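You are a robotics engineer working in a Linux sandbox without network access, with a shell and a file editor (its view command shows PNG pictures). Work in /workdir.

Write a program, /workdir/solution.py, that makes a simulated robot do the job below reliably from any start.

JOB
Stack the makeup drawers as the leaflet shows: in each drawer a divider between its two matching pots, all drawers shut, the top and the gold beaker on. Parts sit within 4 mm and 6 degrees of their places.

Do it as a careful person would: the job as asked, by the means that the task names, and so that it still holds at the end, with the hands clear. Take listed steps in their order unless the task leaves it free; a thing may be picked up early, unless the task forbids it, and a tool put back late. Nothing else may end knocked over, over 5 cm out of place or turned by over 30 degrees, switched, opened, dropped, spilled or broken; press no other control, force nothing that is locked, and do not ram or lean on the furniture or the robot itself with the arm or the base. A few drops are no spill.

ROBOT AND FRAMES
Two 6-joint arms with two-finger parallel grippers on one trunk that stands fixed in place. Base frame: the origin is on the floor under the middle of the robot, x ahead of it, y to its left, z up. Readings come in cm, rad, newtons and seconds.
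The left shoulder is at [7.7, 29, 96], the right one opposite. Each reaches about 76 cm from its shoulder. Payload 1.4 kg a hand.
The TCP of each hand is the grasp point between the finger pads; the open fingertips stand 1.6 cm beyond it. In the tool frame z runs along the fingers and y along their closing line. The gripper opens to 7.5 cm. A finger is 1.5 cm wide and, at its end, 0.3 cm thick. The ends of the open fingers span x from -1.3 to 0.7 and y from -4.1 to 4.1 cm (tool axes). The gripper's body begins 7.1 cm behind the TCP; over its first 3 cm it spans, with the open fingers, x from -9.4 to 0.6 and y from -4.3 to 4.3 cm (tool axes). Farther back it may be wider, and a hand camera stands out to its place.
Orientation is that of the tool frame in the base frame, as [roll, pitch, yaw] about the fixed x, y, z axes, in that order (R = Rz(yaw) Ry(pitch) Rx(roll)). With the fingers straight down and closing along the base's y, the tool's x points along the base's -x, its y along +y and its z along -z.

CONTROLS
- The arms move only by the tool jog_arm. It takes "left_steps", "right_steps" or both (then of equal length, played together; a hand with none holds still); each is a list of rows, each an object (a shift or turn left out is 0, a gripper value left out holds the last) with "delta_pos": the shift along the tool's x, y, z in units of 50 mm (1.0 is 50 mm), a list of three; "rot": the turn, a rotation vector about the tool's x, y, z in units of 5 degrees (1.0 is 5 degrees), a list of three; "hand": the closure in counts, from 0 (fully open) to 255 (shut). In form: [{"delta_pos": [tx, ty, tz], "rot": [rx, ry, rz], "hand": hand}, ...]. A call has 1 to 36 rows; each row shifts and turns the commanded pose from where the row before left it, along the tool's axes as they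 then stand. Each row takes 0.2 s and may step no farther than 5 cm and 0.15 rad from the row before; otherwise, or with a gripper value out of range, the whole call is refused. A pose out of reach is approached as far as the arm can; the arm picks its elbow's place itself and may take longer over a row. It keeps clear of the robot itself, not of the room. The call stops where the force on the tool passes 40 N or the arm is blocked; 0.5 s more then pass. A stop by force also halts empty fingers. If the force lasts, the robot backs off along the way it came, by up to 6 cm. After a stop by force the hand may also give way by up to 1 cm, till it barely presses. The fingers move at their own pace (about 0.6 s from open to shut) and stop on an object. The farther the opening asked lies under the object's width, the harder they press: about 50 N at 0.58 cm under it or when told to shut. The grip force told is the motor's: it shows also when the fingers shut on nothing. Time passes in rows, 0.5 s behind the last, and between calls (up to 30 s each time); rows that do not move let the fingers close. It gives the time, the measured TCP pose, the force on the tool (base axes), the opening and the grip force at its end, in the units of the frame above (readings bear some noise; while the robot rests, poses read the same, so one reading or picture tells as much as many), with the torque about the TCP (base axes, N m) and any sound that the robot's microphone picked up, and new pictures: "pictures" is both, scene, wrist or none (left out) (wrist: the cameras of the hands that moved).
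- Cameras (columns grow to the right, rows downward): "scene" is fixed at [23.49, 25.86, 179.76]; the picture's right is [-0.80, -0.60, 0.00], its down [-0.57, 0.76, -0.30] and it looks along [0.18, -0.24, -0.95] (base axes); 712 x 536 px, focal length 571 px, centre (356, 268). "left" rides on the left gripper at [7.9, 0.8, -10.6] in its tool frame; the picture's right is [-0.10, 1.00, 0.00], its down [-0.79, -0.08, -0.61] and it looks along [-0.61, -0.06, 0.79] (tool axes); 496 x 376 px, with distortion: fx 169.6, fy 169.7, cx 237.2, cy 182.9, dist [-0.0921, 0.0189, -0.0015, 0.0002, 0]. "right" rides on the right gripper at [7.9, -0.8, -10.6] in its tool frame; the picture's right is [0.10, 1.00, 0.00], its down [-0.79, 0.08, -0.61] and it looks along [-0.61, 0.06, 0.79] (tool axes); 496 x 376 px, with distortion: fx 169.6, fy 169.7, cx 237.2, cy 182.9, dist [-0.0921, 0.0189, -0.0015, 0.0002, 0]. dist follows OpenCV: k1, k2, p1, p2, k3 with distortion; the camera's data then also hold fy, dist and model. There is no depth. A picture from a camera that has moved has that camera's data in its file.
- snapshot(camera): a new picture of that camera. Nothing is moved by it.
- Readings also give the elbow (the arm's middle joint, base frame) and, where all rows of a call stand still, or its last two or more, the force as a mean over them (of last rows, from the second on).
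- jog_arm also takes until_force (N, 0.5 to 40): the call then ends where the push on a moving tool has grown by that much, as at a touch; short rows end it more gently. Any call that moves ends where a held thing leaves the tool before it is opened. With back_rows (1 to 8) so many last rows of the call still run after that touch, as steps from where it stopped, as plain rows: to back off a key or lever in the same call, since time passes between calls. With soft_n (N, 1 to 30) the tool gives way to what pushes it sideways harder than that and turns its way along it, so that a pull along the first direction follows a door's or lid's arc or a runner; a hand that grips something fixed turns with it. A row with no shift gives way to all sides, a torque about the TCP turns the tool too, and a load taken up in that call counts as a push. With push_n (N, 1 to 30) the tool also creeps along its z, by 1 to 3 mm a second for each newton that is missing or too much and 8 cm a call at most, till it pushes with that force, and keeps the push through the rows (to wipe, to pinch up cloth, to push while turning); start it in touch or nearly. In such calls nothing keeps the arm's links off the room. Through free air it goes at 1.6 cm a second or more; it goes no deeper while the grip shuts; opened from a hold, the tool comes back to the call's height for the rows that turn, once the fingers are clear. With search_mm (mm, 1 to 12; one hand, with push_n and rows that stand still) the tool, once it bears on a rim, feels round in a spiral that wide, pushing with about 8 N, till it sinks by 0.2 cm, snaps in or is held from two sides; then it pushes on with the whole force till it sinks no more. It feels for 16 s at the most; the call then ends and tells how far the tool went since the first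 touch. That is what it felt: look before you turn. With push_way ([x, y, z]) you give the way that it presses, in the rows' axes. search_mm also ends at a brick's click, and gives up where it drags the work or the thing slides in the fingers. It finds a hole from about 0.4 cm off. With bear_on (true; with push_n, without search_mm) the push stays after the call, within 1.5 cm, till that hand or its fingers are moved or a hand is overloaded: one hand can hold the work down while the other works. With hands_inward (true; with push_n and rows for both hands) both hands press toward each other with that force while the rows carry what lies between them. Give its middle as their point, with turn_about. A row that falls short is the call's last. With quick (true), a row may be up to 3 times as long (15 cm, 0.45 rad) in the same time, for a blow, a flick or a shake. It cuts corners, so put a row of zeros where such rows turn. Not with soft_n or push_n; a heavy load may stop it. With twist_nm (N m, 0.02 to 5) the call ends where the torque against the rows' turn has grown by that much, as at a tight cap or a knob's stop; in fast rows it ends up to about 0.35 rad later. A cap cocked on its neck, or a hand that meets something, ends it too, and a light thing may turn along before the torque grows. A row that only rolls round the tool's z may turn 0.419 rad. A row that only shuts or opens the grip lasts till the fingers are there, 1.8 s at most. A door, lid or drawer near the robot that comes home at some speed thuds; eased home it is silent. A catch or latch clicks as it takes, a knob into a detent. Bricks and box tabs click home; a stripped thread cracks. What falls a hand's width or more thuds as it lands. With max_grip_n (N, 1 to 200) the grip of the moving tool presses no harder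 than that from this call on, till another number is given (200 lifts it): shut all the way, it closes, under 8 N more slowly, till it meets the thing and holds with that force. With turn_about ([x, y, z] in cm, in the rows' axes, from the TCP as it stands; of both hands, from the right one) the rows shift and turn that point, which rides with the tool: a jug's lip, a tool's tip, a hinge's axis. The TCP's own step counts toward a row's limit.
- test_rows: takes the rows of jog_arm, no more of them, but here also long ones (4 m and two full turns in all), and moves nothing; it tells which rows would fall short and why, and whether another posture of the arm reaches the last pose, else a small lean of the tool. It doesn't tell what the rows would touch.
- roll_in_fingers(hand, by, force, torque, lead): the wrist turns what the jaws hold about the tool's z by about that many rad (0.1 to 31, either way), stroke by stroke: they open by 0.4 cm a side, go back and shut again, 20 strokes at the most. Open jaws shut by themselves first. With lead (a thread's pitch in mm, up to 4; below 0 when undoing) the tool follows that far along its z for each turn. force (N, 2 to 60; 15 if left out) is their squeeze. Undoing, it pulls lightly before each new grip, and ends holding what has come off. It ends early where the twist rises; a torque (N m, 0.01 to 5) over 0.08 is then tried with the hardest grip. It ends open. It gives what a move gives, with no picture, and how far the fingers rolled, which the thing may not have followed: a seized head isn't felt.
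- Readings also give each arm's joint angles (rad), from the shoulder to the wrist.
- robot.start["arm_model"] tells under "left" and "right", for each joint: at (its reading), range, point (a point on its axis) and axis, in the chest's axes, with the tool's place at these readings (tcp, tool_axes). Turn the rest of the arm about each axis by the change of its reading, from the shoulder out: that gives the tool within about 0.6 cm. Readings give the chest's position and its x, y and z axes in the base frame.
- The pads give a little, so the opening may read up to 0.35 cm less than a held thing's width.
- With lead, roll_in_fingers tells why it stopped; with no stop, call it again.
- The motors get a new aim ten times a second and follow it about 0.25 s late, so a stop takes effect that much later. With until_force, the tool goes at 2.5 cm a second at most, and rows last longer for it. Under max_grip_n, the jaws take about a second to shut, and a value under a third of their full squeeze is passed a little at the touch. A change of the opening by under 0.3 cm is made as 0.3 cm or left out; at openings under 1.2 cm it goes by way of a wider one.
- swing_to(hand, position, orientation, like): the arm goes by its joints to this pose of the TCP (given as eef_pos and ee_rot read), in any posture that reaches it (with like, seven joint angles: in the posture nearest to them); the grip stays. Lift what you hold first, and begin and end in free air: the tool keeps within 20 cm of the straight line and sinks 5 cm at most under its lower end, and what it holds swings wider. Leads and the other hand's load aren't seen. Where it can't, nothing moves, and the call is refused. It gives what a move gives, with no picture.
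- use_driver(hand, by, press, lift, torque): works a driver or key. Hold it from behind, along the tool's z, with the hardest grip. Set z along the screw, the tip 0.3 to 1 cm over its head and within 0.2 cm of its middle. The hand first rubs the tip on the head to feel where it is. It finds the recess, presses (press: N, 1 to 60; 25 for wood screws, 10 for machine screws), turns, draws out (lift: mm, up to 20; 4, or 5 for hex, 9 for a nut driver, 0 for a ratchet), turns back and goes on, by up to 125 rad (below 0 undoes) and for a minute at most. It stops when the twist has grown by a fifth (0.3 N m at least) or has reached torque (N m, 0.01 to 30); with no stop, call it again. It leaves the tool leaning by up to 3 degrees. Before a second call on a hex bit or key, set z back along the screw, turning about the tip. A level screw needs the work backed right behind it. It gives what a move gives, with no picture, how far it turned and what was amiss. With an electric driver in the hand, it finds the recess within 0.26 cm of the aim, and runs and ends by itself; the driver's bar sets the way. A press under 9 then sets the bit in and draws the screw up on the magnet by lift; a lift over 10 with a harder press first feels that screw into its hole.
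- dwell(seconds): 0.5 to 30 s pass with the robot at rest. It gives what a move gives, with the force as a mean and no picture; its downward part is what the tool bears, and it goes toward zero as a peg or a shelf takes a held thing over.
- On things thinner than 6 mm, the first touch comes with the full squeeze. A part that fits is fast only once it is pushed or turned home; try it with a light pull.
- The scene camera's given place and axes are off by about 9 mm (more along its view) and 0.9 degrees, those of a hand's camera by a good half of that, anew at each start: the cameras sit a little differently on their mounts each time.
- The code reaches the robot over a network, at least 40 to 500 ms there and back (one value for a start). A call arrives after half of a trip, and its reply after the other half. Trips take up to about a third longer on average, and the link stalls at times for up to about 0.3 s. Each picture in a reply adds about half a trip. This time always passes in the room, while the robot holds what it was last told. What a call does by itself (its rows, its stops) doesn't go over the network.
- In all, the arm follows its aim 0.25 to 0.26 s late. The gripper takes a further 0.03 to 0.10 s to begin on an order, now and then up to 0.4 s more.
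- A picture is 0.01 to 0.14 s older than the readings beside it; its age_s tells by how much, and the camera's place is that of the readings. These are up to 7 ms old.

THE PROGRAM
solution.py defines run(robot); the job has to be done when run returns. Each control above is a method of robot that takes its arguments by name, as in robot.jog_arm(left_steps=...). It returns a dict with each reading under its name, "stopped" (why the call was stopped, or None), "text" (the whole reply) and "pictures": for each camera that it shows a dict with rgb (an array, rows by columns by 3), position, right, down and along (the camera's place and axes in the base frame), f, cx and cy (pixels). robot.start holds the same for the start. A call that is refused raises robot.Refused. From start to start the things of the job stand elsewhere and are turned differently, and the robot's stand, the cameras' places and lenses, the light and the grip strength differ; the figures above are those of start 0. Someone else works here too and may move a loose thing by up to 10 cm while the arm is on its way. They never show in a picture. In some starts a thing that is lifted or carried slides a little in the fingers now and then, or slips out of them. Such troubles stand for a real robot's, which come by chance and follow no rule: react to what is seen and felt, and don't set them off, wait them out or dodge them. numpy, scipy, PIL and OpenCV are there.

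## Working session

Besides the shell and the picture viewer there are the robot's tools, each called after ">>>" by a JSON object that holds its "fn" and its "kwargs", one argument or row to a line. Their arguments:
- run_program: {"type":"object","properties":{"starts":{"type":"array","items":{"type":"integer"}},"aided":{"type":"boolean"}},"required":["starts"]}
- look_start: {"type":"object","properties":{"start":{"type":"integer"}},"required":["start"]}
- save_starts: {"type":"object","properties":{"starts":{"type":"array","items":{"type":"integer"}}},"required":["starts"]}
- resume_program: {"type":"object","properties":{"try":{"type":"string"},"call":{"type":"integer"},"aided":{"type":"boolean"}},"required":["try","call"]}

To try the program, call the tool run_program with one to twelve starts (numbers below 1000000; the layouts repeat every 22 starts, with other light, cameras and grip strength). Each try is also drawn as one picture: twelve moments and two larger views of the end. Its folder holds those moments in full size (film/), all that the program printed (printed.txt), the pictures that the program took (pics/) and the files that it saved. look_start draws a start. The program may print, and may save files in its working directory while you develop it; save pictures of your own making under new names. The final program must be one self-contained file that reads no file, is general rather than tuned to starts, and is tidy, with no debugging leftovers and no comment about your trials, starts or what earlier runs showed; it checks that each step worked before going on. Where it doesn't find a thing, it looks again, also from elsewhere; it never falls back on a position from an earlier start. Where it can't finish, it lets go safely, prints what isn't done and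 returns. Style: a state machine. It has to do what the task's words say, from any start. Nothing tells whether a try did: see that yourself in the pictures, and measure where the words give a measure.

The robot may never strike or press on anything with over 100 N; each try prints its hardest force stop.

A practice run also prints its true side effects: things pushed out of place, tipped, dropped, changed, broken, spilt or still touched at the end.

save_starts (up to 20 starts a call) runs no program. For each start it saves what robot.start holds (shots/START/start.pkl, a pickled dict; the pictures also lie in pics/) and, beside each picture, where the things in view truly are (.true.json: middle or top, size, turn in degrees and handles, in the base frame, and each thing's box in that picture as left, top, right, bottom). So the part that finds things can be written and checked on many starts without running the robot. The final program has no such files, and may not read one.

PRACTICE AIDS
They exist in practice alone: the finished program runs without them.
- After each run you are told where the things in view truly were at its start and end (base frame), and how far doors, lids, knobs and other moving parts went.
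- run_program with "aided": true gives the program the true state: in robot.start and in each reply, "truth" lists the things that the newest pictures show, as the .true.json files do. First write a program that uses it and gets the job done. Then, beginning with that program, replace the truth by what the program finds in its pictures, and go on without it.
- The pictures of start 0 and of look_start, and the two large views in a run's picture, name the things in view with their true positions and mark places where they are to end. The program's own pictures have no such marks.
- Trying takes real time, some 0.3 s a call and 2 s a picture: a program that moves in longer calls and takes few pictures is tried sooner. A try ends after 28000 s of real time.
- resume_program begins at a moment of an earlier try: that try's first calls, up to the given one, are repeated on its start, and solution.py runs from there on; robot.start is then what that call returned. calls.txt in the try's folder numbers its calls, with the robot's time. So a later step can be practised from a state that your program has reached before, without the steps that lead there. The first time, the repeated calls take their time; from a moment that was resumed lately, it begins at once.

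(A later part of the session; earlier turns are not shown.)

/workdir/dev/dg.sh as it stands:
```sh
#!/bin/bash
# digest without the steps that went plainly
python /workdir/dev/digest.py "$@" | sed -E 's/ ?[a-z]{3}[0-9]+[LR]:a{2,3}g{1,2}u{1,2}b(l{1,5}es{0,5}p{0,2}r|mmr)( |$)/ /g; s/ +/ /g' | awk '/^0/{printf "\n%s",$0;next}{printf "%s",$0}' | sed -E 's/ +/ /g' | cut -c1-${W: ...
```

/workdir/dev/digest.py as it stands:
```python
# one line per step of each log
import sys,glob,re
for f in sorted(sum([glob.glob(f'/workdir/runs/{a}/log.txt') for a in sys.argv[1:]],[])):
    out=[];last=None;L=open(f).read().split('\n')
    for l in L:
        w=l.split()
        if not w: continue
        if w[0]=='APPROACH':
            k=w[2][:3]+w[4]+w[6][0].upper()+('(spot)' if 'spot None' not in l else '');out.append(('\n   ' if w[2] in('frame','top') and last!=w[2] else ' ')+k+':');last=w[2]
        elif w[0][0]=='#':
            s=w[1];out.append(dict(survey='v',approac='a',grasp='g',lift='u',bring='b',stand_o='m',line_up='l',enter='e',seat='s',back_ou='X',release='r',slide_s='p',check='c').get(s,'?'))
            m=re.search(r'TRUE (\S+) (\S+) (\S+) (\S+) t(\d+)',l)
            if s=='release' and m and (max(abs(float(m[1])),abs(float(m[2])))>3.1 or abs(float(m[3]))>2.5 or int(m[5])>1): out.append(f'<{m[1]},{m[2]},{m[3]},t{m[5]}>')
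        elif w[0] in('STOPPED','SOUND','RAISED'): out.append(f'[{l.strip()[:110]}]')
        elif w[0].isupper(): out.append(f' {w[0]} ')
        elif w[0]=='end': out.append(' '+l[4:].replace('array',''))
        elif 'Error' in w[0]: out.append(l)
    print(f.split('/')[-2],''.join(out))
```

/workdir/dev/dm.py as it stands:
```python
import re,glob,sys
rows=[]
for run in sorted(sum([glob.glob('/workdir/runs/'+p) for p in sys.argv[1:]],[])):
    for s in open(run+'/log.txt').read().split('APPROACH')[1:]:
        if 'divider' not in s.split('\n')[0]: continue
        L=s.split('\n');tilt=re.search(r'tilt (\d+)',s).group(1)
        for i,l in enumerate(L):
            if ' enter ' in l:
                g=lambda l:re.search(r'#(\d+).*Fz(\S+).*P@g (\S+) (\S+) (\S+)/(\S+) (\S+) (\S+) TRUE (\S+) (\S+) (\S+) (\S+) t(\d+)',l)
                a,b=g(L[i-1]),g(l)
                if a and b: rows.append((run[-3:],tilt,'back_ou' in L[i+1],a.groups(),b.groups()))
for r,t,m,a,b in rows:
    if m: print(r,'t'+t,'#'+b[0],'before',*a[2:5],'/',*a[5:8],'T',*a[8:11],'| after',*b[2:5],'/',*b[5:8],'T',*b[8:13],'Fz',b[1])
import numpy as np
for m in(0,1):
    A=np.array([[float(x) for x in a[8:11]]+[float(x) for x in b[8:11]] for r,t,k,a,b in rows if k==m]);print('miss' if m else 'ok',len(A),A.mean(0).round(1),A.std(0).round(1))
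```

>>> {"fn": "run_program", "kwargs": {
  "starts": [172,173,174,175,176,177,178,179,180,181,182,183],
  "aided": true
}}

```text
start 172: the program ran to its end; ended at 905 s after 251 calls; force stops 0; side effects: none; picture: runs/024_start172/film.png
truly, at the start (base frame, cm): drawer tower base middle [55.5, -6.1, 78.1], turned -46.0 degrees; makeup drawer middle [46.4, 30.1, 76.6], turned -91.0 degrees; drawer divider middle [50.0, -22.5, 76.7], turned -91.0 degrees; face balm pot middle [34.0, -21.3, 76.1], turned -91.0 degrees; face balm pot middle [42.5, -29.7, 76.1], turned -159.0 degrees; stacking frame middle [59.4, 12.4, 77.5], turned -91.0 degrees; makeup drawer middle [46.9, 12.6, 76.6], turned -91.0 degrees; drawer divider middle [50.0, -26.5, 76.7], turned -91.0 degrees; eye shadow pot middle [33.9, -35.3, 76.1], turned -91.0 degrees; eye shadow pot middle [41.0, -21.4, 76.1], turned -91.0 degrees; stacking frame middle [29.7, 13.8, 77.5], turned 127.0 degrees; makeup drawer middle [34.6, 30.2, 76.6], turned -91.0 degrees; drawer divider middle [49.9, -30.5, 76.7], turned -91.0 degrees; lip balm pot middle [33.9, -28.3, 76.1], turned -91.0 degrees; lip balm pot middle [40.9, -35.4, 76.1], turned -91.0 degrees; tower top middle [59.7, 29.9, 76.7], turned -91.0 degrees
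truly, at the end (base frame, cm): drawer tower base middle [40.3, -6.2, 78.1], turned -91.0 degrees; makeup drawer middle [39.3, -6.3, 78.3], turned -91.0 degrees; drawer divider middle [40.1, -6.2, 83.0], turned -90.0 degrees; stacking frame middle [40.4, -6.2, 83.3], turned -91.0 degrees; makeup drawer middle [39.3, -6.2, 82.9], turned -90.0 degrees; drawer divider middle [40.1, -6.3, 78.4], turned -91.0 degrees; eye shadow pot middle [40.1, -9.0, 82.8], turned 11.0 degrees; eye shadow pot middle [40.0, -3.2, 82.8], turned -12.0 degrees; stacking frame middle [40.4, -6.2, 87.9], turned -91.0 degrees; makeup drawer middle [39.4, -6.1, 87.5], turned -91.0 degrees; drawer divider middle [40.2, -6.1, 87.6], turned -90.0 degrees; lip balm pot middle [40.1, -9.0, 87.4], turned -7.0 degrees; lip balm pot middle [40.3, -3.2, 87.4], turned 12.0 degrees; tower top middle [40.5, -6.2, 91.7], turned -91.0 degrees; brush beaker middle [40.6, -3.0, 93.9], turned -76.0 degrees; divider holder middle [50.0, -26.5, 75.4], turned -91.0 degrees

start 173: the program ran to its end; ended at 842 s after 250 calls; force stops 0; side effects: none; picture: runs/024_start173/film.png
truly, at the start (base frame, cm): drawer tower base middle [52.1, 1.2, 78.1], turned -6.0 degrees; makeup drawer middle [52.0, 33.9, 76.6], turned -91.0 degrees; drawer divider middle [55.7, -18.6, 76.7], turned -91.0 degrees; face balm pot middle [39.7, -17.4, 76.1], turned -91.0 degrees; face balm pot middle [48.2, -24.1, 76.1], turned -149.0 degrees; stacking frame middle [65.1, 16.3, 77.5], turned -91.0 degrees; makeup drawer middle [52.6, 16.4, 76.6], turned -91.0 degrees; drawer divider middle [55.6, -22.6, 76.7], turned -91.0 degrees; eye shadow pot middle [39.5, -31.4, 76.1], turned -91.0 degrees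; eye shadow pot middle [46.7, -17.5, 76.1], turned -91.0 degrees; stacking frame middle [38.7, 18.1, 77.5], turned 9.0 degrees; makeup drawer middle [40.2, 34.1, 76.6], turned -91.0 degrees; drawer divider middle [55.6, -26.6, 76.7], turned -91.0 degrees; lip balm pot middle [39.6, -24.4, 76.1], turned -91.0 degrees; lip balm pot middle [47.4, -30.9, 76.1], turned 167.0 degrees; tower top middle [65.3, 33.8, 76.7], turned -91.0 degrees
truly, at the end (base frame, cm): drawer tower base middle [41.9, -3.2, 78.1], turned -90.0 degrees; makeup drawer middle [40.8, -3.2, 78.3], turned -90.0 degrees; drawer divider middle [41.7, -3.1, 87.6], turned -90.0 degrees; stacking frame middle [41.9, -3.2, 87.9], turned -90.0 degrees; makeup drawer middle [40.8, -3.3, 82.9], turned -90.0 degrees; drawer divider middle [41.7, -3.2, 83.0], turned -90.0 degrees; eye shadow pot middle [41.5, -6.1, 82.8], turned -4.0 degrees; eye shadow pot middle [41.6, -0.4, 82.8], turned -11.0 degrees; stacking frame middle [41.9, -3.2, 83.3], turned -90.0 degrees; makeup drawer middle [40.9, -3.2, 87.5], turned -90.0 degrees; drawer divider middle [41.7, -3.2, 78.4], turned -90.0 degrees; lip balm pot middle [41.6, -6.1, 87.4], turned -105.0 degrees; tower top middle [42.0, -3.3, 91.7], turned -90.0 degrees; brush beaker middle [42.1, 0.1, 93.9], turned -76.0 degrees; divider holder middle [55.6, -22.7, 75.4], turned -91.0 degrees

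start 174: the program ran to its end; ended at 920 s after 278 calls; force stops 0; side effects: none; picture: runs/024_start174/film.png
truly, at the start (base frame, cm): drawer tower base middle [60.1, -1.8, 78.1], turned 51.0 degrees; makeup drawer middle [50.4, 35.5, 76.6], turned -90.0 degrees; drawer divider middle [54.8, -17.0, 76.7], turned -90.0 degrees; face balm pot middle [38.8, -16.0, 76.1], turned -90.0 degrees; face balm pot middle [47.6, -24.0, 76.1], turned -104.0 degrees; stacking frame middle [63.7, 18.0, 77.5], turned -90.0 degrees; makeup drawer middle [51.2, 18.0, 76.6], turned -90.0 degrees; drawer divider middle [54.8, -21.0, 76.7], turned -90.0 degrees; eye shadow pot middle [38.8, -30.0, 76.1], turned -90.0 degrees; eye shadow pot middle [45.8, -16.0, 76.1], turned -90.0 degrees; stacking frame middle [38.1, 15.0, 77.5], turned 91.0 degrees; makeup drawer middle [38.6, 35.5, 76.6], turned -90.0 degrees; drawer divider middle [54.8, -25.0, 76.7], turned -90.0 degrees; lip balm pot middle [38.8, -23.0, 76.1], turned -90.0 degrees; lip balm pot middle [45.8, -30.0, 76.1], turned -90.0 degrees; tower top middle [63.7, 35.5, 76.7], turned -90.0 degrees
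truly, at the end (base frame, cm): drawer tower base middle [43.9, -4.0, 78.1], turned 179.0 degrees; makeup drawer middle [44.0, -3.0, 78.3], turned 179.0 degrees; stacking frame middle [44.0, -4.1, 87.9], turned 180.0 degrees; makeup drawer middle [44.0, -3.0, 82.9], turned 180.0 degrees; stacking frame middle [44.0, -4.0, 83.3], turned 180.0 degrees; makeup drawer middle [43.9, -3.0, 87.5], turned 180.0 degrees; tower top middle [44.0, -4.1, 91.7], turned 180.0 degrees; brush beaker middle [47.3, -4.1, 93.9], turned -61.0 degrees; divider holder middle [54.8, -21.0, 75.4], turned -90.0 degrees

start 175: the program ran to its end; ended at 792 s after 248 calls; force stops 0; side effects: none; picture: runs/024_start175/film.png
truly, at the start (base frame, cm): drawer tower base middle [61.4, -4.7, 78.1], turned -143.0 degrees; makeup drawer middle [50.0, 34.1, 76.6], turned -89.0 degrees; drawer divider middle [55.3, -18.3, 76.7], turned -89.0 degrees; face balm pot middle [39.3, -17.7, 76.1], turned -89.0 degrees; face balm pot middle [46.5, -24.5, 76.1], turned -89.0 degrees; stacking frame middle [63.7, 16.8, 77.5], turned -89.0 degrees; makeup drawer middle [51.4, 19.3, 76.6], turned 15.0 degrees; drawer divider middle [55.4, -22.3, 76.7], turned -89.0 degrees; eye shadow pot middle [39.6, -31.6, 76.1], turned -89.0 degrees; eye shadow pot middle [46.3, -17.5, 76.1], turned -89.0 degrees; stacking frame middle [31.9, 12.6, 77.3], turned 26.0 degrees; makeup drawer middle [38.2, 33.8, 76.6], turned -89.0 degrees; drawer divider middle [55.5, -26.3, 76.7], turned -89.0 degrees; lip balm pot middle [39.5, -24.7, 76.1], turned -89.0 degrees; lip balm pot middle [46.6, -31.5, 76.1], turned -89.0 degrees; tower top middle [63.3, 34.3, 76.7], turned -89.0 degrees
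truly, at the end (base frame, cm): drawer tower base middle [43.7, -2.7, 78.1], turned -90.0 degrees; makeup drawer middle [42.6, -2.8, 78.3], turned -90.0 degrees; drawer divider middle [43.5, -2.8, 78.4], turned -90.0 degrees; stacking frame middle [43.8, -2.7, 87.9], turned -91.0 degrees; makeup drawer middle [42.7, -2.9, 82.9], turned -91.0 degrees; drawer divider middle [43.5, -2.9, 83.0], turned -91.0 degrees; eye shadow pot middle [43.4, -5.7, 82.8], turned -7.0 degrees; eye shadow pot middle [43.5, 0.2, 82.8], turned -17.0 degrees; stacking frame middle [43.7, -2.8, 83.3], turned -91.0 degrees; makeup drawer middle [42.7, -2.8, 87.5], turned -91.0 degrees; drawer divider middle [43.6, -2.8, 87.6], turned -91.0 degrees; lip balm pot middle [43.5, -5.6, 87.4], turned 11.0 degrees; tower top middle [43.8, -2.7, 91.7], turned -91.0 degrees; brush beaker middle [43.9, 0.5, 93.9], turned -63.0 degrees; divider holder middle [55.5, -22.5, 75.4], turned -90.0 degrees

start 176: the program ran to its end; ended at 795 s after 247 calls; force stops 0; side effects: none; picture: runs/024_start176/film.png
truly, at the start (base frame, cm): drawer tower base middle [54.3, 0.4, 78.1], turned 161.0 degrees; makeup drawer middle [50.3, 34.3, 76.6], turned -91.0 degrees; drawer divider middle [53.8, -18.3, 76.7], turned -91.0 degrees; face balm pot middle [37.8, -17.0, 76.1], turned -91.0 degrees; face balm pot middle [45.8, -22.5, 76.1], turned -1.0 degrees; stacking frame middle [63.4, 16.6, 77.5], turned -91.0 degrees; makeup drawer middle [50.9, 16.8, 76.6], turned -91.0 degrees; drawer divider middle [53.7, -22.3, 76.7], turned -91.0 degrees; eye shadow pot middle [37.6, -31.0, 76.1], turned -91.0 degrees; eye shadow pot middle [44.8, -17.1, 76.1], turned -91.0 degrees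; stacking frame middle [30.4, 17.6, 77.2], turned -66.0 degrees; makeup drawer middle [38.5, 34.5, 76.6], turned -91.0 degrees; drawer divider middle [53.7, -26.3, 76.7], turned -91.0 degrees; lip balm pot middle [37.7, -24.0, 76.1], turned -91.0 degrees; lip balm pot middle [44.6, -31.1, 76.1], turned -91.0 degrees; tower top middle [63.6, 34.1, 76.7], turned -91.0 degrees
truly, at the end (base frame, cm): drawer tower base middle [40.2, -2.6, 78.1], turned -89.0 degrees; makeup drawer middle [39.1, -2.6, 78.3], turned -89.0 degrees; stacking frame middle [40.3, -2.6, 87.9], turned -89.0 degrees; makeup drawer middle [39.2, -2.6, 82.9], turned -89.0 degrees; drawer divider middle [40.0, -2.6, 83.0], turned -89.0 degrees; eye shadow pot middle [40.0, -5.5, 82.8], turned 2.0 degrees; stacking frame middle [40.2, -2.6, 83.3], turned -89.0 degrees; makeup drawer middle [39.2, -2.6, 87.5], turned -89.0 degrees; drawer divider middle [39.9, -2.6, 78.4], turned -89.0 degrees; lip balm pot middle [39.9, 0.4, 87.4], turned -19.0 degrees; lip balm pot middle [40.1, -5.5, 87.4], turned -1.0 degrees; tower top middle [40.3, -2.6, 91.7], turned -89.0 degrees; brush beaker middle [40.3, 0.8, 93.9], turned -45.0 degrees; divider holder middle [53.7, -22.2, 75.4], turned -91.0 degrees

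start 177: the program ran to its end; ended at 916 s after 255 calls; force stops 0; side effects: none; picture: runs/024_start177/film.png
truly, at the start (base frame, cm): drawer tower base middle [59.4, -3.7, 78.1], turned -76.0 degrees; makeup drawer middle [50.0, 33.2, 76.6], turned -89.0 degrees; drawer divider middle [55.5, -19.2, 76.7], turned -89.0 degrees; face balm pot middle [39.5, -18.6, 76.1], turned -89.0 degrees; face balm pot middle [46.7, -25.4, 76.1], turned -89.0 degrees; stacking frame middle [63.7, 16.0, 77.5], turned -89.0 degrees; makeup drawer middle [52.8, 16.2, 76.6], turned -81.0 degrees; drawer divider middle [55.6, -23.2, 76.7], turned -89.0 degrees; eye shadow pot middle [39.8, -32.6, 76.1], turned -89.0 degrees; eye shadow pot middle [46.5, -18.4, 76.1], turned -89.0 degrees; stacking frame middle [32.8, 11.3, 77.4], turned 121.0 degrees; makeup drawer middle [38.2, 32.9, 76.6], turned -89.0 degrees; drawer divider middle [55.7, -27.2, 76.7], turned -89.0 degrees; lip balm pot middle [39.7, -25.6, 76.1], turned -89.0 degrees; lip balm pot middle [46.8, -32.4, 76.1], turned -89.0 degrees; tower top middle [63.3, 33.5, 76.7], turned -89.0 degrees
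truly, at the end (base frame, cm): drawer tower base middle [43.5, -5.2, 78.1], turned -89.0 degrees; makeup drawer middle [42.5, -5.3, 78.3], turned -89.0 degrees; drawer divider middle [43.3, -5.1, 87.6], turned -90.0 degrees; stacking frame middle [43.6, -5.2, 87.9], turned -90.0 degrees; makeup drawer middle [42.5, -5.1, 82.9], turned -89.0 degrees; drawer divider middle [43.3, -5.3, 78.4], turned -90.0 degrees; eye shadow pot middle [43.3, -2.2, 82.8], turned -5.0 degrees; eye shadow pot middle [43.4, -7.9, 82.8], turned 2.0 degrees; stacking frame middle [43.6, -5.2, 83.3], turned -89.0 degrees; makeup drawer middle [42.5, -5.1, 87.5], turned -90.0 degrees; drawer divider middle [43.4, -5.1, 83.0], turned -89.0 degrees; lip balm pot middle [43.3, -2.1, 87.4], turned -5.0 degrees; lip balm pot middle [43.4, -7.9, 87.4], turned 16.0 degrees; tower top middle [43.6, -5.2, 91.7], turned -89.0 degrees; brush beaker middle [43.6, -1.9, 93.9], turned -47.0 degrees; divider holder middle [55.6, -23.1, 75.4], turned -89.0 degrees

start 178: the program ran to its end; ended at 909 s after 260 calls; force stops 0; side effects: none; picture: runs/024_start178/film.png
truly, at the start (base frame, cm): drawer tower base middle [56.8, -2.4, 78.1], turned 56.0 degrees; makeup drawer middle [50.7, 35.5, 76.6], turned -90.0 degrees; drawer divider middle [55.0, -17.0, 76.7], turned -90.0 degrees; face balm pot middle [39.0, -16.0, 76.1], turned -90.0 degrees; face balm pot middle [46.0, -23.0, 76.1], turned -90.0 degrees; stacking frame middle [64.0, 18.0, 77.5], turned -90.0 degrees; makeup drawer middle [51.5, 18.0, 76.6], turned -90.0 degrees; drawer divider middle [55.0, -21.0, 76.7], turned -90.0 degrees; eye shadow pot middle [39.0, -30.0, 76.1], turned -90.0 degrees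; eye shadow pot middle [46.0, -16.0, 76.1], turned -90.0 degrees; stacking frame middle [30.3, 13.6, 77.2], turned -115.0 degrees; makeup drawer middle [38.9, 35.5, 76.6], turned -90.0 degrees; drawer divider middle [55.0, -25.0, 76.7], turned -90.0 degrees; lip balm pot middle [39.0, -23.0, 76.1], turned -90.0 degrees; lip balm pot middle [46.0, -30.0, 76.1], turned -90.0 degrees; tower top middle [64.0, 35.5, 76.7], turned -90.0 degrees
truly, at the end (base frame, cm): drawer tower base middle [43.0, -1.6, 78.1], turned -90.0 degrees; makeup drawer middle [42.0, -1.7, 78.3], turned -90.0 degrees; drawer divider middle [42.8, -1.6, 83.0], turned -89.0 degrees; stacking frame middle [43.1, -1.6, 87.9], turned -89.0 degrees; makeup drawer middle [42.0, -1.6, 82.9], turned -89.0 degrees; drawer divider middle [42.8, -1.6, 78.4], turned -90.0 degrees; eye shadow pot middle [42.6, 1.4, 82.8], turned -5.0 degrees; eye shadow pot middle [42.7, -4.5, 82.8], turned -28.0 degrees; stacking frame middle [43.0, -1.6, 83.3], turned -89.0 degrees; makeup drawer middle [42.0, -1.6, 87.5], turned -89.0 degrees; drawer divider middle [42.8, -1.6, 87.6], turned -89.0 degrees; lip balm pot middle [42.7, 1.4, 87.4], turned -10.0 degrees; lip balm pot middle [42.8, -4.4, 87.4], turned 24.0 degrees; tower top middle [43.1, -1.5, 91.7], turned -89.0 degrees; brush beaker middle [43.1, 1.8, 93.9], turned -51.0 degrees; divider holder middle [55.0, -20.9, 75.4], turned -91.0 degrees

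start 179: the program ran to its end; ended at 784 s after 261 calls; force stops 0; side effects: none; picture: runs/024_start179/film.png
truly, at the start (base frame, cm): drawer tower base middle [60.6, 17.8, 78.1], turned 160.0 degrees; makeup drawer middle [50.6, 54.3, 76.6], turned -89.0 degrees; drawer divider middle [55.4, 1.8, 76.7], turned -89.0 degrees; face balm pot middle [39.4, 2.7, 76.1], turned -89.0 degrees; face balm pot middle [46.5, -4.3, 76.1], turned -89.0 degrees; stacking frame middle [39.3, 33.9, 77.5], turned -102.0 degrees; makeup drawer middle [51.6, 36.8, 76.6], turned -89.0 degrees; drawer divider middle [55.4, -2.2, 76.7], turned -89.0 degrees; eye shadow pot middle [39.5, -11.3, 76.1], turned -89.0 degrees; eye shadow pot middle [45.7, 3.7, 76.1], turned -42.0 degrees; stacking frame middle [32.0, 16.9, 77.3], turned -61.0 degrees; makeup drawer middle [38.8, 54.2, 76.6], turned -89.0 degrees; drawer divider middle [55.5, -6.2, 76.7], turned -89.0 degrees; lip balm pot middle [39.5, -4.3, 76.1], turned -89.0 degrees; lip balm pot middle [46.5, -11.3, 76.1], turned -89.0 degrees; tower top middle [63.8, 50.5, 76.7], turned -91.0 degrees
truly, at the end (base frame, cm): drawer tower base middle [53.0, 17.7, 78.1], turned -164.0 degrees; stacking frame middle [53.0, 17.7, 83.3], turned -164.0 degrees; makeup drawer middle [52.7, 18.7, 82.9], turned -164.0 degrees; stacking frame middle [53.0, 17.6, 87.9], turned -164.0 degrees; makeup drawer middle [52.8, 18.7, 87.5], turned -164.0 degrees; tower top middle [53.0, 17.6, 91.7], turned -164.0 degrees; brush beaker middle [56.3, 18.5, 93.9], turned -83.0 degrees; green felt board middle [51.8, 17.8, 74.4], turned -89.0 degrees

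start 180: the program ran to its end; ended at 1139 s after 351 calls; force stops 0; side effects: none; picture: runs/024_start180/film.png
truly, at the start (base frame, cm): drawer tower base middle [51.8, 1.7, 78.1], turned 165.0 degrees; makeup drawer middle [47.7, 30.9, 76.6], turned -79.0 degrees; drawer divider middle [51.3, -17.8, 76.7], turned -90.0 degrees; face balm pot middle [35.3, -16.7, 76.1], turned -90.0 degrees; face balm pot middle [42.3, -23.8, 76.1], turned -90.0 degrees; stacking frame middle [60.5, 17.1, 77.5], turned -90.0 degrees; makeup drawer middle [48.0, 17.2, 76.6], turned -90.0 degrees; drawer divider middle [51.3, -21.8, 76.7], turned -90.0 degrees; eye shadow pot middle [35.2, -30.7, 76.1], turned -90.0 degrees; eye shadow pot middle [42.3, -16.8, 76.1], turned -90.0 degrees; stacking frame middle [33.4, 16.4, 77.5], turned 81.0 degrees; makeup drawer middle [35.5, 34.8, 76.6], turned -90.0 degrees; drawer divider middle [51.3, -25.8, 76.7], turned -90.0 degrees; lip balm pot middle [35.3, -23.7, 76.1], turned -90.0 degrees; lip balm pot middle [42.2, -30.8, 76.1], turned -90.0 degrees; tower top middle [60.6, 34.6, 76.7], turned -90.0 degrees
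truly, at the end (base frame, cm): drawer tower base middle [40.0, -2.2, 78.1], turned -75.0 degrees; makeup drawer middle [39.0, -2.5, 78.3], turned -75.0 degrees; drawer divider middle [39.8, -2.3, 78.4], turned -75.0 degrees; face balm pot middle [40.5, -5.1, 78.2], turned -3.0 degrees; face balm pot middle [39.0, 0.4, 78.2], turned 12.0 degrees; stacking frame middle [40.0, -2.1, 87.9], turned -75.0 degrees; makeup drawer middle [39.0, -2.4, 82.9], turned -75.0 degrees; drawer divider middle [39.7, -2.1, 83.0], turned -75.0 degrees; eye shadow pot middle [39.0, 0.7, 82.8], turned 25.0 degrees; eye shadow pot middle [40.4, -5.0, 82.8], turned -1.0 degrees; stacking frame middle [40.0, -2.1, 83.3], turned -75.0 degrees; makeup drawer middle [39.0, -2.4, 87.5], turned -75.0 degrees; drawer divider middle [39.9, -2.2, 87.6], turned -75.0 degrees; lip balm pot middle [40.4, -4.9, 87.4], turned 3.0 degrees; tower top middle [40.0, -2.0, 91.7], turned -75.0 degrees; brush beaker middle [39.2, 1.3, 93.9], turned 134.0 degrees

start 181: the program ran to its end; ended at 896 s after 279 calls; force stops 0; side effects: none; picture: runs/024_start181/film.png
truly, at the start (base frame, cm): drawer tower base middle [61.1, -0.5, 78.1], turned 133.0 degrees; makeup drawer middle [50.7, 35.5, 76.6], turned -90.0 degrees; drawer divider middle [55.0, -17.0, 76.7], turned -90.0 degrees; face balm pot middle [39.0, -16.0, 76.1], turned -90.0 degrees; face balm pot middle [46.0, -23.0, 76.1], turned -90.0 degrees; stacking frame middle [64.0, 18.0, 77.5], turned -90.0 degrees; makeup drawer middle [51.5, 18.0, 76.6], turned -90.0 degrees; drawer divider middle [55.0, -21.0, 76.7], turned -90.0 degrees; eye shadow pot middle [39.0, -30.0, 76.1], turned -90.0 degrees; eye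 shadow pot middle [46.0, -16.0, 76.1], turned -90.0 degrees; stacking frame middle [32.1, 14.6, 77.3], turned -122.0 degrees; makeup drawer middle [38.9, 35.5, 76.6], turned -90.0 degrees; drawer divider middle [55.0, -25.0, 76.7], turned -90.0 degrees; lip balm pot middle [39.0, -23.0, 76.1], turned -90.0 degrees; lip balm pot middle [46.0, -30.0, 76.1], turned -90.0 degrees; tower top middle [64.0, 35.5, 76.7], turned -90.0 degrees
truly, at the end (base frame, cm): drawer tower base middle [43.5, -1.6, 78.1], turned -89.0 degrees; makeup drawer middle [42.4, -1.7, 78.3], turned -89.0 degrees; drawer divider middle [43.3, -1.6, 78.4], turned -89.0 degrees; stacking frame middle [43.6, -1.6, 87.9], turned -89.0 degrees; makeup drawer middle [42.4, -1.5, 82.9], turned -89.0 degrees; drawer divider middle [43.4, -1.5, 87.6], turned -89.0 degrees; eye shadow pot middle [43.3, -4.5, 82.8], turned -2.0 degrees; eye shadow pot middle [43.3, 1.5, 82.8], turned -23.0 degrees; stacking frame middle [43.5, -1.6, 83.3], turned -89.0 degrees; makeup drawer middle [42.5, -1.5, 87.5], turned -89.0 degrees; drawer divider middle [43.2, -1.5, 83.0], turned -88.0 degrees; lip balm pot middle [43.3, -4.5, 87.4], turned 13.0 degrees; tower top middle [43.6, -1.6, 91.7], turned -89.0 degrees; brush beaker middle [43.6, 1.6, 93.9], turned -63.0 degrees; divider holder middle [55.0, -20.9, 75.4], turned -90.0 degrees

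start 182: the program ran to its end; ended at 965 s after 298 calls; force stops 0; side effects: none; picture: runs/024_start182/film.png
truly, at the start (base frame, cm): drawer tower base middle [61.0, -3.2, 78.1], turned 51.0 degrees; makeup drawer middle [50.5, 34.7, 76.6], turned -89.0 degrees; drawer divider middle [56.2, -17.7, 76.7], turned -89.0 degrees; face balm pot middle [39.7, -15.4, 76.1], turned 85.0 degrees; face balm pot middle [47.3, -23.9, 76.1], turned -89.0 degrees; stacking frame middle [64.2, 17.5, 77.5], turned -89.0 degrees; makeup drawer middle [51.7, 17.2, 76.6], turned -89.0 degrees; drawer divider middle [56.3, -21.7, 76.7], turned -89.0 degrees; eye shadow pot middle [40.5, -31.1, 76.1], turned -89.0 degrees; eye shadow pot middle [47.1, -16.9, 76.1], turned -89.0 degrees; stacking frame middle [33.4, 16.1, 77.4], turned 177.0 degrees; makeup drawer middle [38.7, 34.4, 76.6], turned -89.0 degrees; drawer divider middle [56.4, -25.7, 76.7], turned -89.0 degrees; lip balm pot middle [40.3, -24.1, 76.1], turned -89.0 degrees; lip balm pot middle [47.5, -30.9, 76.1], turned -89.0 degrees; tower top middle [63.8, 35.0, 76.7], turned -89.0 degrees
truly, at the end (base frame, cm): drawer tower base middle [42.1, -1.8, 78.1], turned -90.0 degrees; makeup drawer middle [40.9, -1.7, 78.3], turned -90.0 degrees; drawer divider middle [41.8, -1.6, 83.0], turned -90.0 degrees; stacking frame middle [42.1, -1.6, 87.9], turned -90.0 degrees; makeup drawer middle [41.0, -1.6, 82.9], turned -90.0 degrees; drawer divider middle [41.8, -1.7, 78.4], turned -90.0 degrees; eye shadow pot middle [41.8, 1.4, 82.8], turned -1.0 degrees; eye shadow pot middle [41.8, -4.4, 82.8], turned -14.0 degrees; stacking frame middle [42.1, -1.7, 83.3], turned -90.0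 degrees; makeup drawer middle [41.1, -1.6, 87.5], turned -90.0 degrees; drawer divider middle [41.9, -1.5, 87.6], turned -90.0 degrees; lip balm pot middle [41.9, -4.5, 87.4], turned 10.0 degrees; tower top middle [42.1, -1.7, 91.7], turned -90.0 degrees; brush beaker middle [42.2, 1.6, 93.9], turned -59.0 degrees; divider holder middle [56.3, -21.7, 75.4], turned -88.0 degrees

start 183: the program ran to its end; ended at 932 s after 276 calls; force stops 0; side effects: none; picture: runs/024_start183/film.png
truly, at the start (base frame, cm): drawer tower base middle [50.8, -4.6, 78.1], turned 142.0 degrees; makeup drawer middle [41.2, 30.3, 76.6], turned -91.0 degrees; drawer divider middle [44.2, -22.3, 76.7], turned -91.0 degrees; face balm pot middle [28.2, -20.9, 76.1], turned -91.0 degrees; face balm pot middle [35.1, -28.1, 76.1], turned -91.0 degrees; stacking frame middle [54.0, 12.5, 77.5], turned -91.0 degrees; makeup drawer middle [41.5, 12.8, 76.6], turned -91.0 degrees; drawer divider middle [44.1, -26.3, 76.7], turned -91.0 degrees; eye shadow pot middle [27.9, -34.9, 76.1], turned -91.0 degrees; eye shadow pot middle [34.4, -20.1, 76.1], turned 176.0 degrees; stacking frame middle [20.3, 15.0, 77.2], turned -70.0 degrees; makeup drawer middle [29.4, 30.5, 76.6], turned -91.0 degrees; drawer divider middle [44.0, -30.3, 76.7], turned -91.0 degrees; lip balm pot middle [28.1, -27.9, 76.1], turned -91.0 degrees; lip balm pot middle [34.9, -35.1, 76.1], turned -91.0 degrees; tower top middle [54.5, 29.9, 76.7], turned -91.0 degrees
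truly, at the end (base frame, cm): drawer tower base middle [30.7, -5.6, 78.1], turned -90.0 degrees; makeup drawer middle [29.7, -5.6, 78.3], turned -90.0 degrees; drawer divider middle [30.5, -5.5, 83.0], turned -89.0 degrees; stacking frame middle [30.8, -5.5, 83.3], turned -90.0 degrees; makeup drawer middle [29.7, -5.5, 82.9], turned -89.0 degrees; stacking frame middle [30.8, -5.6, 87.9], turned -90.0 degrees; makeup drawer middle [29.7, -5.5, 87.5], turned -89.0 degrees; tower top middle [30.8, -5.6, 91.7], turned -89.0 degrees; brush beaker middle [30.8, -2.3, 93.9], turned -61.0 degrees; divider holder middle [44.1, -26.3, 75.4], turned -91.0 degrees; red t-shirt middle [50.2, 51.4, 78.4], its own corners (two of the hem, then the upper outer ends) [[51.0, 42.0, 74.3], [48.4, 52.4, 74.2], [63.1, 43.3, 75.2], [44.3, 44.5, 74.1]], the middle of its top edge [53.4, 62.4, 74.5], 12% lying open; green felt board middle [41.1, -6.2, 74.4], turned -91.0 degrees
```

```bash
cd /workdir/dev; W=500 ./dg.sh '024*'; python pots.py '024*' 2>&1 | tail -14 | cut -c1-200; python dm.py '024*' | tail -5 | cut -c1-200
```

```text
024_start172 vvvvvvvvv div2R:aagublleesr pot2R:aagublesssssssr dra6L:aagub FIND_TOWER ???lespr div7R:aagublleesr dra11L:aagub FIND_TOWER ???lespr div11R:aaagublleesr FINISH cpu 84 site (([39., -6.]), -90)
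024_start173 vvvvvvvv div2R:aagublleesr pot2R:aagublesssssssr div7R:aagublleesr fra10L:a div11R:aagubleesr FINISH cpu 80 site (([42., -4.]), -90)
024_start174 vvvvvvvv div2R:aagublleesr div7R:aagubleXleesr div11R:aagublleXleesr pot11R:aag[STOPPED stopped in row 8 (right hand): the held thing left the tool; the commanded pose is now the measured on][RAISED stopped in row 8 (right hand): the held] RECOVER FIND_DROPPED ? bea16R:aagubllllesssXllesssXllller FINISH cpu 89 site (([43.5, -4. ]), 180)
024_start175 vvvvvvvv div2R:aagubleesr div7R:aagubleesr div11R:aagubleesr FINISH cpu 83 site (([43.5, -2. ]), -90)
024_start176 vvvvvvvv div2R:aagggublleesr fra6L:aagubllllller div7R:aagubleesr div11R:aagubleesr FINISH cpu 81 site (([40.5, -2. ]), -90)
024_start177 vvvvvvvv div2R:aagubleesr pot2R:aagublessssssr div7R:aagubleesr pot7R:aagublesssssssr div11R:aagublleesr pot11R:aagublessssssr FINISH cpu 82 site (([43.5, -6. ]), -90)
024_start178 vvvvvvvv bas0R(spot):aaaguubmmr div2R:aaggublleesr div7R:aagubleesr div11R:aagublleesr FINISH cpu 85 site (([42., -2.]), -90)
024_start179 vvvvvvvv div2L:aaagubleesr pot2L:aagublessssssssr div7L:aaagubleesr pot7L:aagublessssssr fra10L:aagublllllleXlllller div11L:aagublleesr pot11L:aagublessssssssr pot11L:aagublessssssr FINISH cpu 90 site (([52.5, 18. ]), -165)
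024_start180 vvvvvvvv div2R:aagubleesr fra6L:aagubllllllleXlllllllleXlllllllllleXlllllllllleXlllllllllleX SET_ASIDE bmmr dra6L:aaagub FIND_TOWER ???lespr div7R:aagubleesr fra10L:aaagublllllller dra11L:aagub FIND_TOWER ???lllesppr div11R:aagubleesr top15L:a bea16R:aagubllllllesssXllllesssXlller FINISH cpu 110 site (([40.5, -2. ]), -75)
024_start181 vvvvvvvv bas0L(spot):aaaaaguubmmr div2R:aaaagublleesr div7R:aaagggubleXlleesr div11R:aagubleesr FINISH cpu 93 site (([43.5, -2. ]), -90)
024_start182 vvvvvvvv bas0R(spot):aaguubmmr div2R:aagubleesr div7R:aagubleesr pot7R:aagublessssssr div11R:aagubleXleXleXleXleX SET_ASIDE bmmr div11R:aagubleesr bea16R:aagublllesssXllller FINISH cpu 101 site (([42., -2.]), -90)
024_start183 vvv[RAISED a row fell short] RECOVER ?vvvvvvvv div2R:aagublleesr div7R:aagublleesr fra10L:aagu SET_ASIDE bmmr fra10L:aagubllllller dra11L:aagggubllesppr div11R:aagublleXlleesr top15L:aagublllllller FINISH cpu 90 site (([30., -6.]), -90)

tart175 138 est [-0.6  0.7] true [-2.3 -0.5] drawer err [-1.7 -0.9] pot err [ 0.1 -0.1] cam [12.  2.] dr out 1.2
tart179 217 est [-0.9  0.4] true [-2.9  1.1] drawer err [ 0.4 -1. ] pot err [ 2.4 -1.8] cam [12. -1.] dr out 1.0
72 mean [-0.07  0.31 -0.26 -0.16 -0.01 -0.82  0.18 -0.34 11.01  0.77  0.9 ] 
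sd [0.47 0.6  0.84 0.72 0.66 0.53 0.6  0.54 0.96 0.7  0.49]
[[ 1.   -0.48  0.41  0.13  0.19  0.44]
 [-0.48  1.    0.52 -0.42 -0.07 -0.96]
 [ 0.41  0.52  1.   -0.34  0.12 -0.52]]
182 t19 #211 before -0.3 -4.5 40.2 / -4.2 0.1 0.2 T -1.0 -3.0 39.7 | after -1.9 0.2 30.9 / -0.1 0.7 0.2 T -2.0 1.0 30.7 0 1 Fz 5
182 t19 #214 before -0.1 -1.5 41.3 / -4.0 -0.0 -0.2 T -1.0 0.0 40.7 | after -2.8 0.5 31.4 / 0.0 0.9 0.2 T -3.0 1.0 30.7 0 1 Fz 4
183 t10 #210 before 1.0 -2.0 40.0 / -4.4 -0.2 -0.4 T 1.0 -1.0 40.7 | after -2.4 1.8 28.9 / 0.8 0.7 0.1 T -2.0 1.0 29.7 1 1 Fz 5
ok 72 [-0.  -0.5 31.1 -0.   0.3 14.3] [ 0.6  1.2 10.9  0.5  0.5  6.1]
miss 9 [ 0.1 -0.7 41.3 -1.9  0.1 31.1] [0.8 1.3 1.2 1.2 1.7 1. ]
```

```bash
cd /workdir/runs; grep -n 'wood frame at 6' -A36 024_start180/log.txt | cut -d- -f2- | cut -c1-150 | head -36; echo; grep 'gold beaker' -A30 024_start180/log.txt | cut -c1-150 | sed -n 5,30p
```

```text
67:APPROACH wood frame at 6 cm left at [34.1  16.64 74.84] lean 0 yaw 82 grip [6.5  1.07 3.69] tilt 12 cost 1.9 spot None
 #82 approac l w2.75 Fz-1 off-0.1 T@g -2.7 -1.0 53.7/-0.2 0.3 0.3 | fr*60 ba39
 #83 approac l w2.75 Fz1 off0.1 T@g 0.0 1.6 33.0/-0.2 0.0 0.2 | fr*59 ba58
 #84 grasp l w2.75 Fz0 off0.2 T@g 0.4 0.9 -0.1/0.1 0.0 -0.1 | fr*58 ba55
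 #86 lift l w1.16 Fz-2 off-0.5 P@g -198.0 -11.5 -26.0/0.9 -0.2 155.5 hand -0.7 0.1 -0.7/-0.2 0.1 -0.0 TRUE -198.9 -11.9 -26.0 156 t1 | fr*59 ba52
 #87 bring l w1.16 Fz-1 off-0.8 P@g -5.1 1.1 25.2/-1.8 -0.4 0.4 hand 0.6 0.2 -0.4/-0.3 -0.4 -0.1 TRUE 1.2 0.7 18.0 -0 t1 | fr*33 ba58 ra30 di6 di8
 #88 line_up l w1.16 Fz-1 off-0.1 P@g -1.8 -0.3 17.4/-1.3 0.1 -0.1 TRUE 4.8 -1.3 9.0 -0 t0 | fr*37 ba59 di5 di14
 #89 line_up l w1.16 Fz-1 off-0.3 P@g 0.1 0.4 16.9/-0.2 -0.1 -0.1 TRUE 7.0 -0.8 8.0 -0 t1 | fr*37 ba53 di6 di19
 #90 line_up l w1.16 Fz1 off0.5 P@g 0.1 0.3 17.6/0.8 0.0 0.1 TRUE 6.8 -1.8 8.0 -0 t2 | fr*33 ba56 di6 di13
 #91 line_up l w1.16 Fz1 off0.9 P@g 0.5 0.2 17.6/0.7 -0.2 0.0 TRUE 6.8 -1.8 8.0 -0 t2 | fr*34 ba54 di6 di13
 #92 line_up l w1.16 Fz2 off1.3 P@g 0.5 0.4 17.4/0.1 -0.5 0.1 TRUE 7.0 -0.8 8.0 -0 t2 | fr*38 ba52 di11 di24
 #93 line_up l w1.16 Fz3 off1.4 P@g 0.8 0.4 17.6/0.3 -0.5 0.1 TRUE 7.0 -0.8 8.0 -0 t2 | fr*38 ba53 di6 di19
 #94 line_up l w1.16 Fz3 off1.9 P@g 1.1 0.5 17.8/0.2 -0.4 -0.1 TRUE 7.0 -0.8 8.0 -0 t2 | fr*34 ba48 di10 di14
 #95 enter l w1.16 Fz9 off3.7 P@g 1.3 1.0 18.0/-0.1 -0.2 0.0 TRUE 8.0 -1.1 8.0 -0 t2 | fr*39 ba53 di5 di11
 #96 back_ou l w1.16 Fz-0 off0.8 P@g 1.2 1.0 18.9/-0.2 -0.0 -0.1 hand 2.4 0.9 -3.1/-0.4 -2.8 -0.2 TRUE 8.2 -0.1 8.0 -0 t2 | fr*38 ba51 di6 di24
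 #97 line_up l w1.16 Fz3 off0.5 P@g 1.6 0.7 19.0/0.0 -0.3 -0.2 TRUE 7.0 -0.8 8.0 -0 t2 | fr*38 ba47 di15
 #98 line_up l w1.16 Fz5 off1.6 P@g 1.3 0.5 18.1/0.2 -0.1 0.2 TRUE 7.0 -0.8 8.0 -0 t2 | fr*36 ba55 di10 di22
 #99 line_up l w1.16 Fz1 off0.7 P@g 1.3 0.4 18.5/0.3 -0.2 0.2 TRUE 7.0 -0.8 8.0 -0 t2 | fr*40 ba57 di10
 #100 line_up l w1.16 Fz6 off2.4 P@g 1.0 1.0 17.3/0.2 -0.2 -0.2 TRUE 7.3 0.1 8.0 -0 t2 | fr*37 ba47 di9 di24
 #101 line_up l w1.16 Fz6 off2.7 P@g 0.9 0.8 17.6/0.3 -0.1 -0.0 TRUE 7.3 0.1 8.0 -0 t2 | fr*36 ba55 di6 di13
 #102 line_up l w1.16 Fz7 off3.0 P@g 0.8 1.0 17.4/0.3 0.0 -0.0 TRUE 8.0 -1.1 8.0 -0 t2 | fr*32 ba48 di6 di23
 #103 line_up l w1.16 Fz7 off2.4 P@g 0.9 1.1 17.4/0.3 -0.2 -0.1 TRUE 8.0 -1.1 8.0 -0 t2 | fr*35 ba48 di6 di28
 #104 line_up l w1.16 Fz9 off3.4 P@g 1.0 1.2 17.0/0.6 -0.3 -0.1 TRUE 8.0 -1.1 8.0 -0 t2 | fr*34 ba53 di6 di25
 #105 enter l w1.16 Fz13 off4.9 P@g 1.7 3.4 14.6/-0.5 -0.5 0.0 TRUE 7.5 1.1 6.0 -0 t1 | fr*35 ba51 di7 di23
 #106 back_ou l w1.16 Fz1 off1.2 P@g 1.7 3.2 16.6/-0.9 -0.2 -0.1 hand 2.3 0.8 -1.5/0.7 -6.2 0.0 TRUE 8.5 0.8 7.0 -0 t1 | fr*37 ba53 di11
 #107 line_up l w1.16 Fz4 off1.6 P@g 1.6 2.2 16.3/-0.3 -0.5 -0.2 TRUE 8.5 0.8 7.0 -0 t1 | fr*38 ba54 di6 di31
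 #108 line_up l w1.16 Fz4 off2.4 P@g 1.9 2.0 16.8/0.1 -0.1 -0.3 TRUE 8.5 0.8 7.0 -0 t1 | fr*40 ba53 di6 di21
 #109 line_up l w1.16 Fz4 off1.9 P@g 1.9 1.5 17.2/0.2 -0.4 0.0 TRUE 8.2 -0.1 7.0 -0 t1 | fr*39 ba53 di20
 #110 line_up l w1.16 Fz2 off2.6 P@g 1.5 1.4 16.7/0.4 -0.1 0.3 TRUE 8.2 -0.1 7.0 -0 t1 | fr*40 ba47 di14 di29
 #111 line_up l w1.16 Fz4 off2.0 P@g 1.8 1.5 16.9/0.4 -0.4 -0.0 TRUE 8.2 -0.1 7.0 -0 t2 | fr*38 ba46 di16
 #112 line_up l w1.16 Fz9 off3.7 P@g 1.8 1.6 16.3/0.5 -0.4 -0.0 TRUE 8.2 -0.1 7.0 -0 t2 | fr*39 ba48 di10 di31
 #113 line_up l w1.16 Fz8 off3.9 P@g 1.7 1.8 16.3/0.5 -0.6 0.0 TRUE 8.2 -0.1 7.0 -0 t2 | fr*41 ba47 di8 di31
 #114 line_up l w1.16 Fz10 off4.2 P@g 1.7 2.0 16.2/0.6 -0.7 -0.1 TRUE 8.2 -0.1 7.0 -0 t2 | fr*42 ba47 di13 di34
 #115 line_up l w1.16 Fz9 off4.2 P@g 1.7 2.1 16.4/0.5 -0.4 -0.1 TRUE 8.5 0.8 7.0 -0 t2 | fr*42 ba47 di7 di34
 #116 line_up l w1.16 Fz10 off4.6 P@g 1.7 1.8 16.1/0.5 -0.7 0.3 TRUE 8.2 -0.1 6.0 -0 t2 | fr*42 ba47 di12
 #117 enter l w1.16 Fz10 off4.6 P@g 2.0 7.4 13.0/1.6 -0.6 0.3 TRUE 8.3 4.0 5.0 -0 t5 | fr*39 di12

 #323 lift r w4.35 Fz-2 off-0.7 P@g 391.7 -119.8 -123.3/-0.2 0.2 -68.4 hand 1.8 0.3 -2.4/-0.4 0.1 0.1 | be*53
 #324 bring r w4.35 Fz-5 off-0.9 P@g -1.5 -7.6 33.8/0.1 -0.3 0.7 hand 2.2 0.3 -2.8/-0.3 -0.0 -0.0 | to53 be*47
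 #325 line_up r w4.35 Fz1 off-0.1 P@g 2.6 -3.1 15.1/-0.2 -0.3 -0.1 | to56 be*48
 #326 line_up r w4.35 Fz-1 off-0.4 P@g 1.8 -3.4 12.5/-0.5 -0.2 0.0 | to57 be*48
 #327 line_up r w4.35 Fz-2 off-0.4 P@g 1.1 -1.4 13.9/-0.4 -0.3 0.0 | to55 be*50
 #328 line_up r w4.35 Fz-1 off-0.8 P@g 0.5 -0.5 14.3/-0.1 -0.1 0.1 | to56 be*45
 #329 line_up r w4.35 Fz-2 off-0.8 P@g 1.2 -2.7 9.0/-0.7 -0.2 -0.2 | to56 be*49
 #330 line_up r w4.35 Fz1 off-0.7 P@g 0.1 0.0 10.5/0.2 -0.0 0.1 | to56 be*55
 #331 enter r w4.35 Fz-0 off0.1 P@g -0.2 -0.2 4.1/0.3 0.1 -0.1 | to56 be*41
 #332 seat r w4.35 Fz-4 off0.0 P@g -0.0 -0.3 4.2/0.3 -0.0 0.0 | to57 be*37
 #333 seat r w4.35 Fz-1 off0.7 P@g 0.1 -0.3 4.1/0.3 0.3 -0.0 | to58 be*51
 #334 seat r w4.35 Fz6 off1.2 P@g 0.1 -0.4 3.9/1.1 0.7 0.2 | to56 be*41
 #335 back_ou r w4.35 Fz-2 off-0.4 P@g -1.0 1.3 16.7/1.2 0.9 0.3 hand 2.7 0.1 -3.5/-0.1 -0.3 -0.5 | to56 be*43
 #336 line_up r w4.35 Fz-1 off-0.2 P@g -1.3 0.0 16.0/0.2 0.1 0.2 | to56 be*55
 #337 line_up r w4.35 Fz-1 off-0.2 P@g -1.5 -0.1 15.3/0.0 0.1 0.1 | to57 be*54
 #338 line_up r w4.35 Fz1 off-0.3 P@g -1.8 0.8 13.7/0.2 0.1 0.3 | to56 be*55
 #339 line_up r w4.35 Fz-5 off-0.6 P@g -0.7 -0.5 8.9/-0.4 0.1 0.0 | to57 be*56
 #340 enter r w4.35 Fz4 off0.3 P@g -0.2 0.3 4.4/0.2 0.1 -0.1 | to58 be*50
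 #341 seat r w4.35 Fz3 off0.2 P@g -0.0 -0.0 4.3/0.3 0.2 -0.0 | to57 be*41
 #342 seat r w4.35 Fz6 off1.2 P@g 0.1 -0.0 3.9/0.3 0.2 -0.0 | to57 be*41
 #343 seat r w4.35 Fz9 off1.3 P@g 0.1 -0.3 4.0/1.1 0.8 0.2 | to57 be*42
 #344 back_ou r w4.35 Fz-1 off-0.4 P@g 0.5 0.5 15.7/1.2 0.9 0.1 hand 2.7 0.0 -3.5/-0.1 -0.4 -0.7 | to56 be*45
 #345 line_up r w4.35 Fz-2 off-0.3 P@g 0.1 0.8 14.4/-0.1 -0.1 0.1 | to57 be*55
 #346 line_up r w4.35 Fz0 off-0.7 P@g -0.8 0.6 8.8/-0.2 0.1 0.1 | to56 be*56
 #347 line_up r w4.35 Fz-1 off-0.5 P@g 0.0 -0.4 11.4/-0.1 -0.1 -0.2 | to56 be*57
 #348 enter r w4.35 Fz5 off-0.1 P@g 0.0 0.0 0.5/0.5 0.0 0.2 | to56 be*47
```

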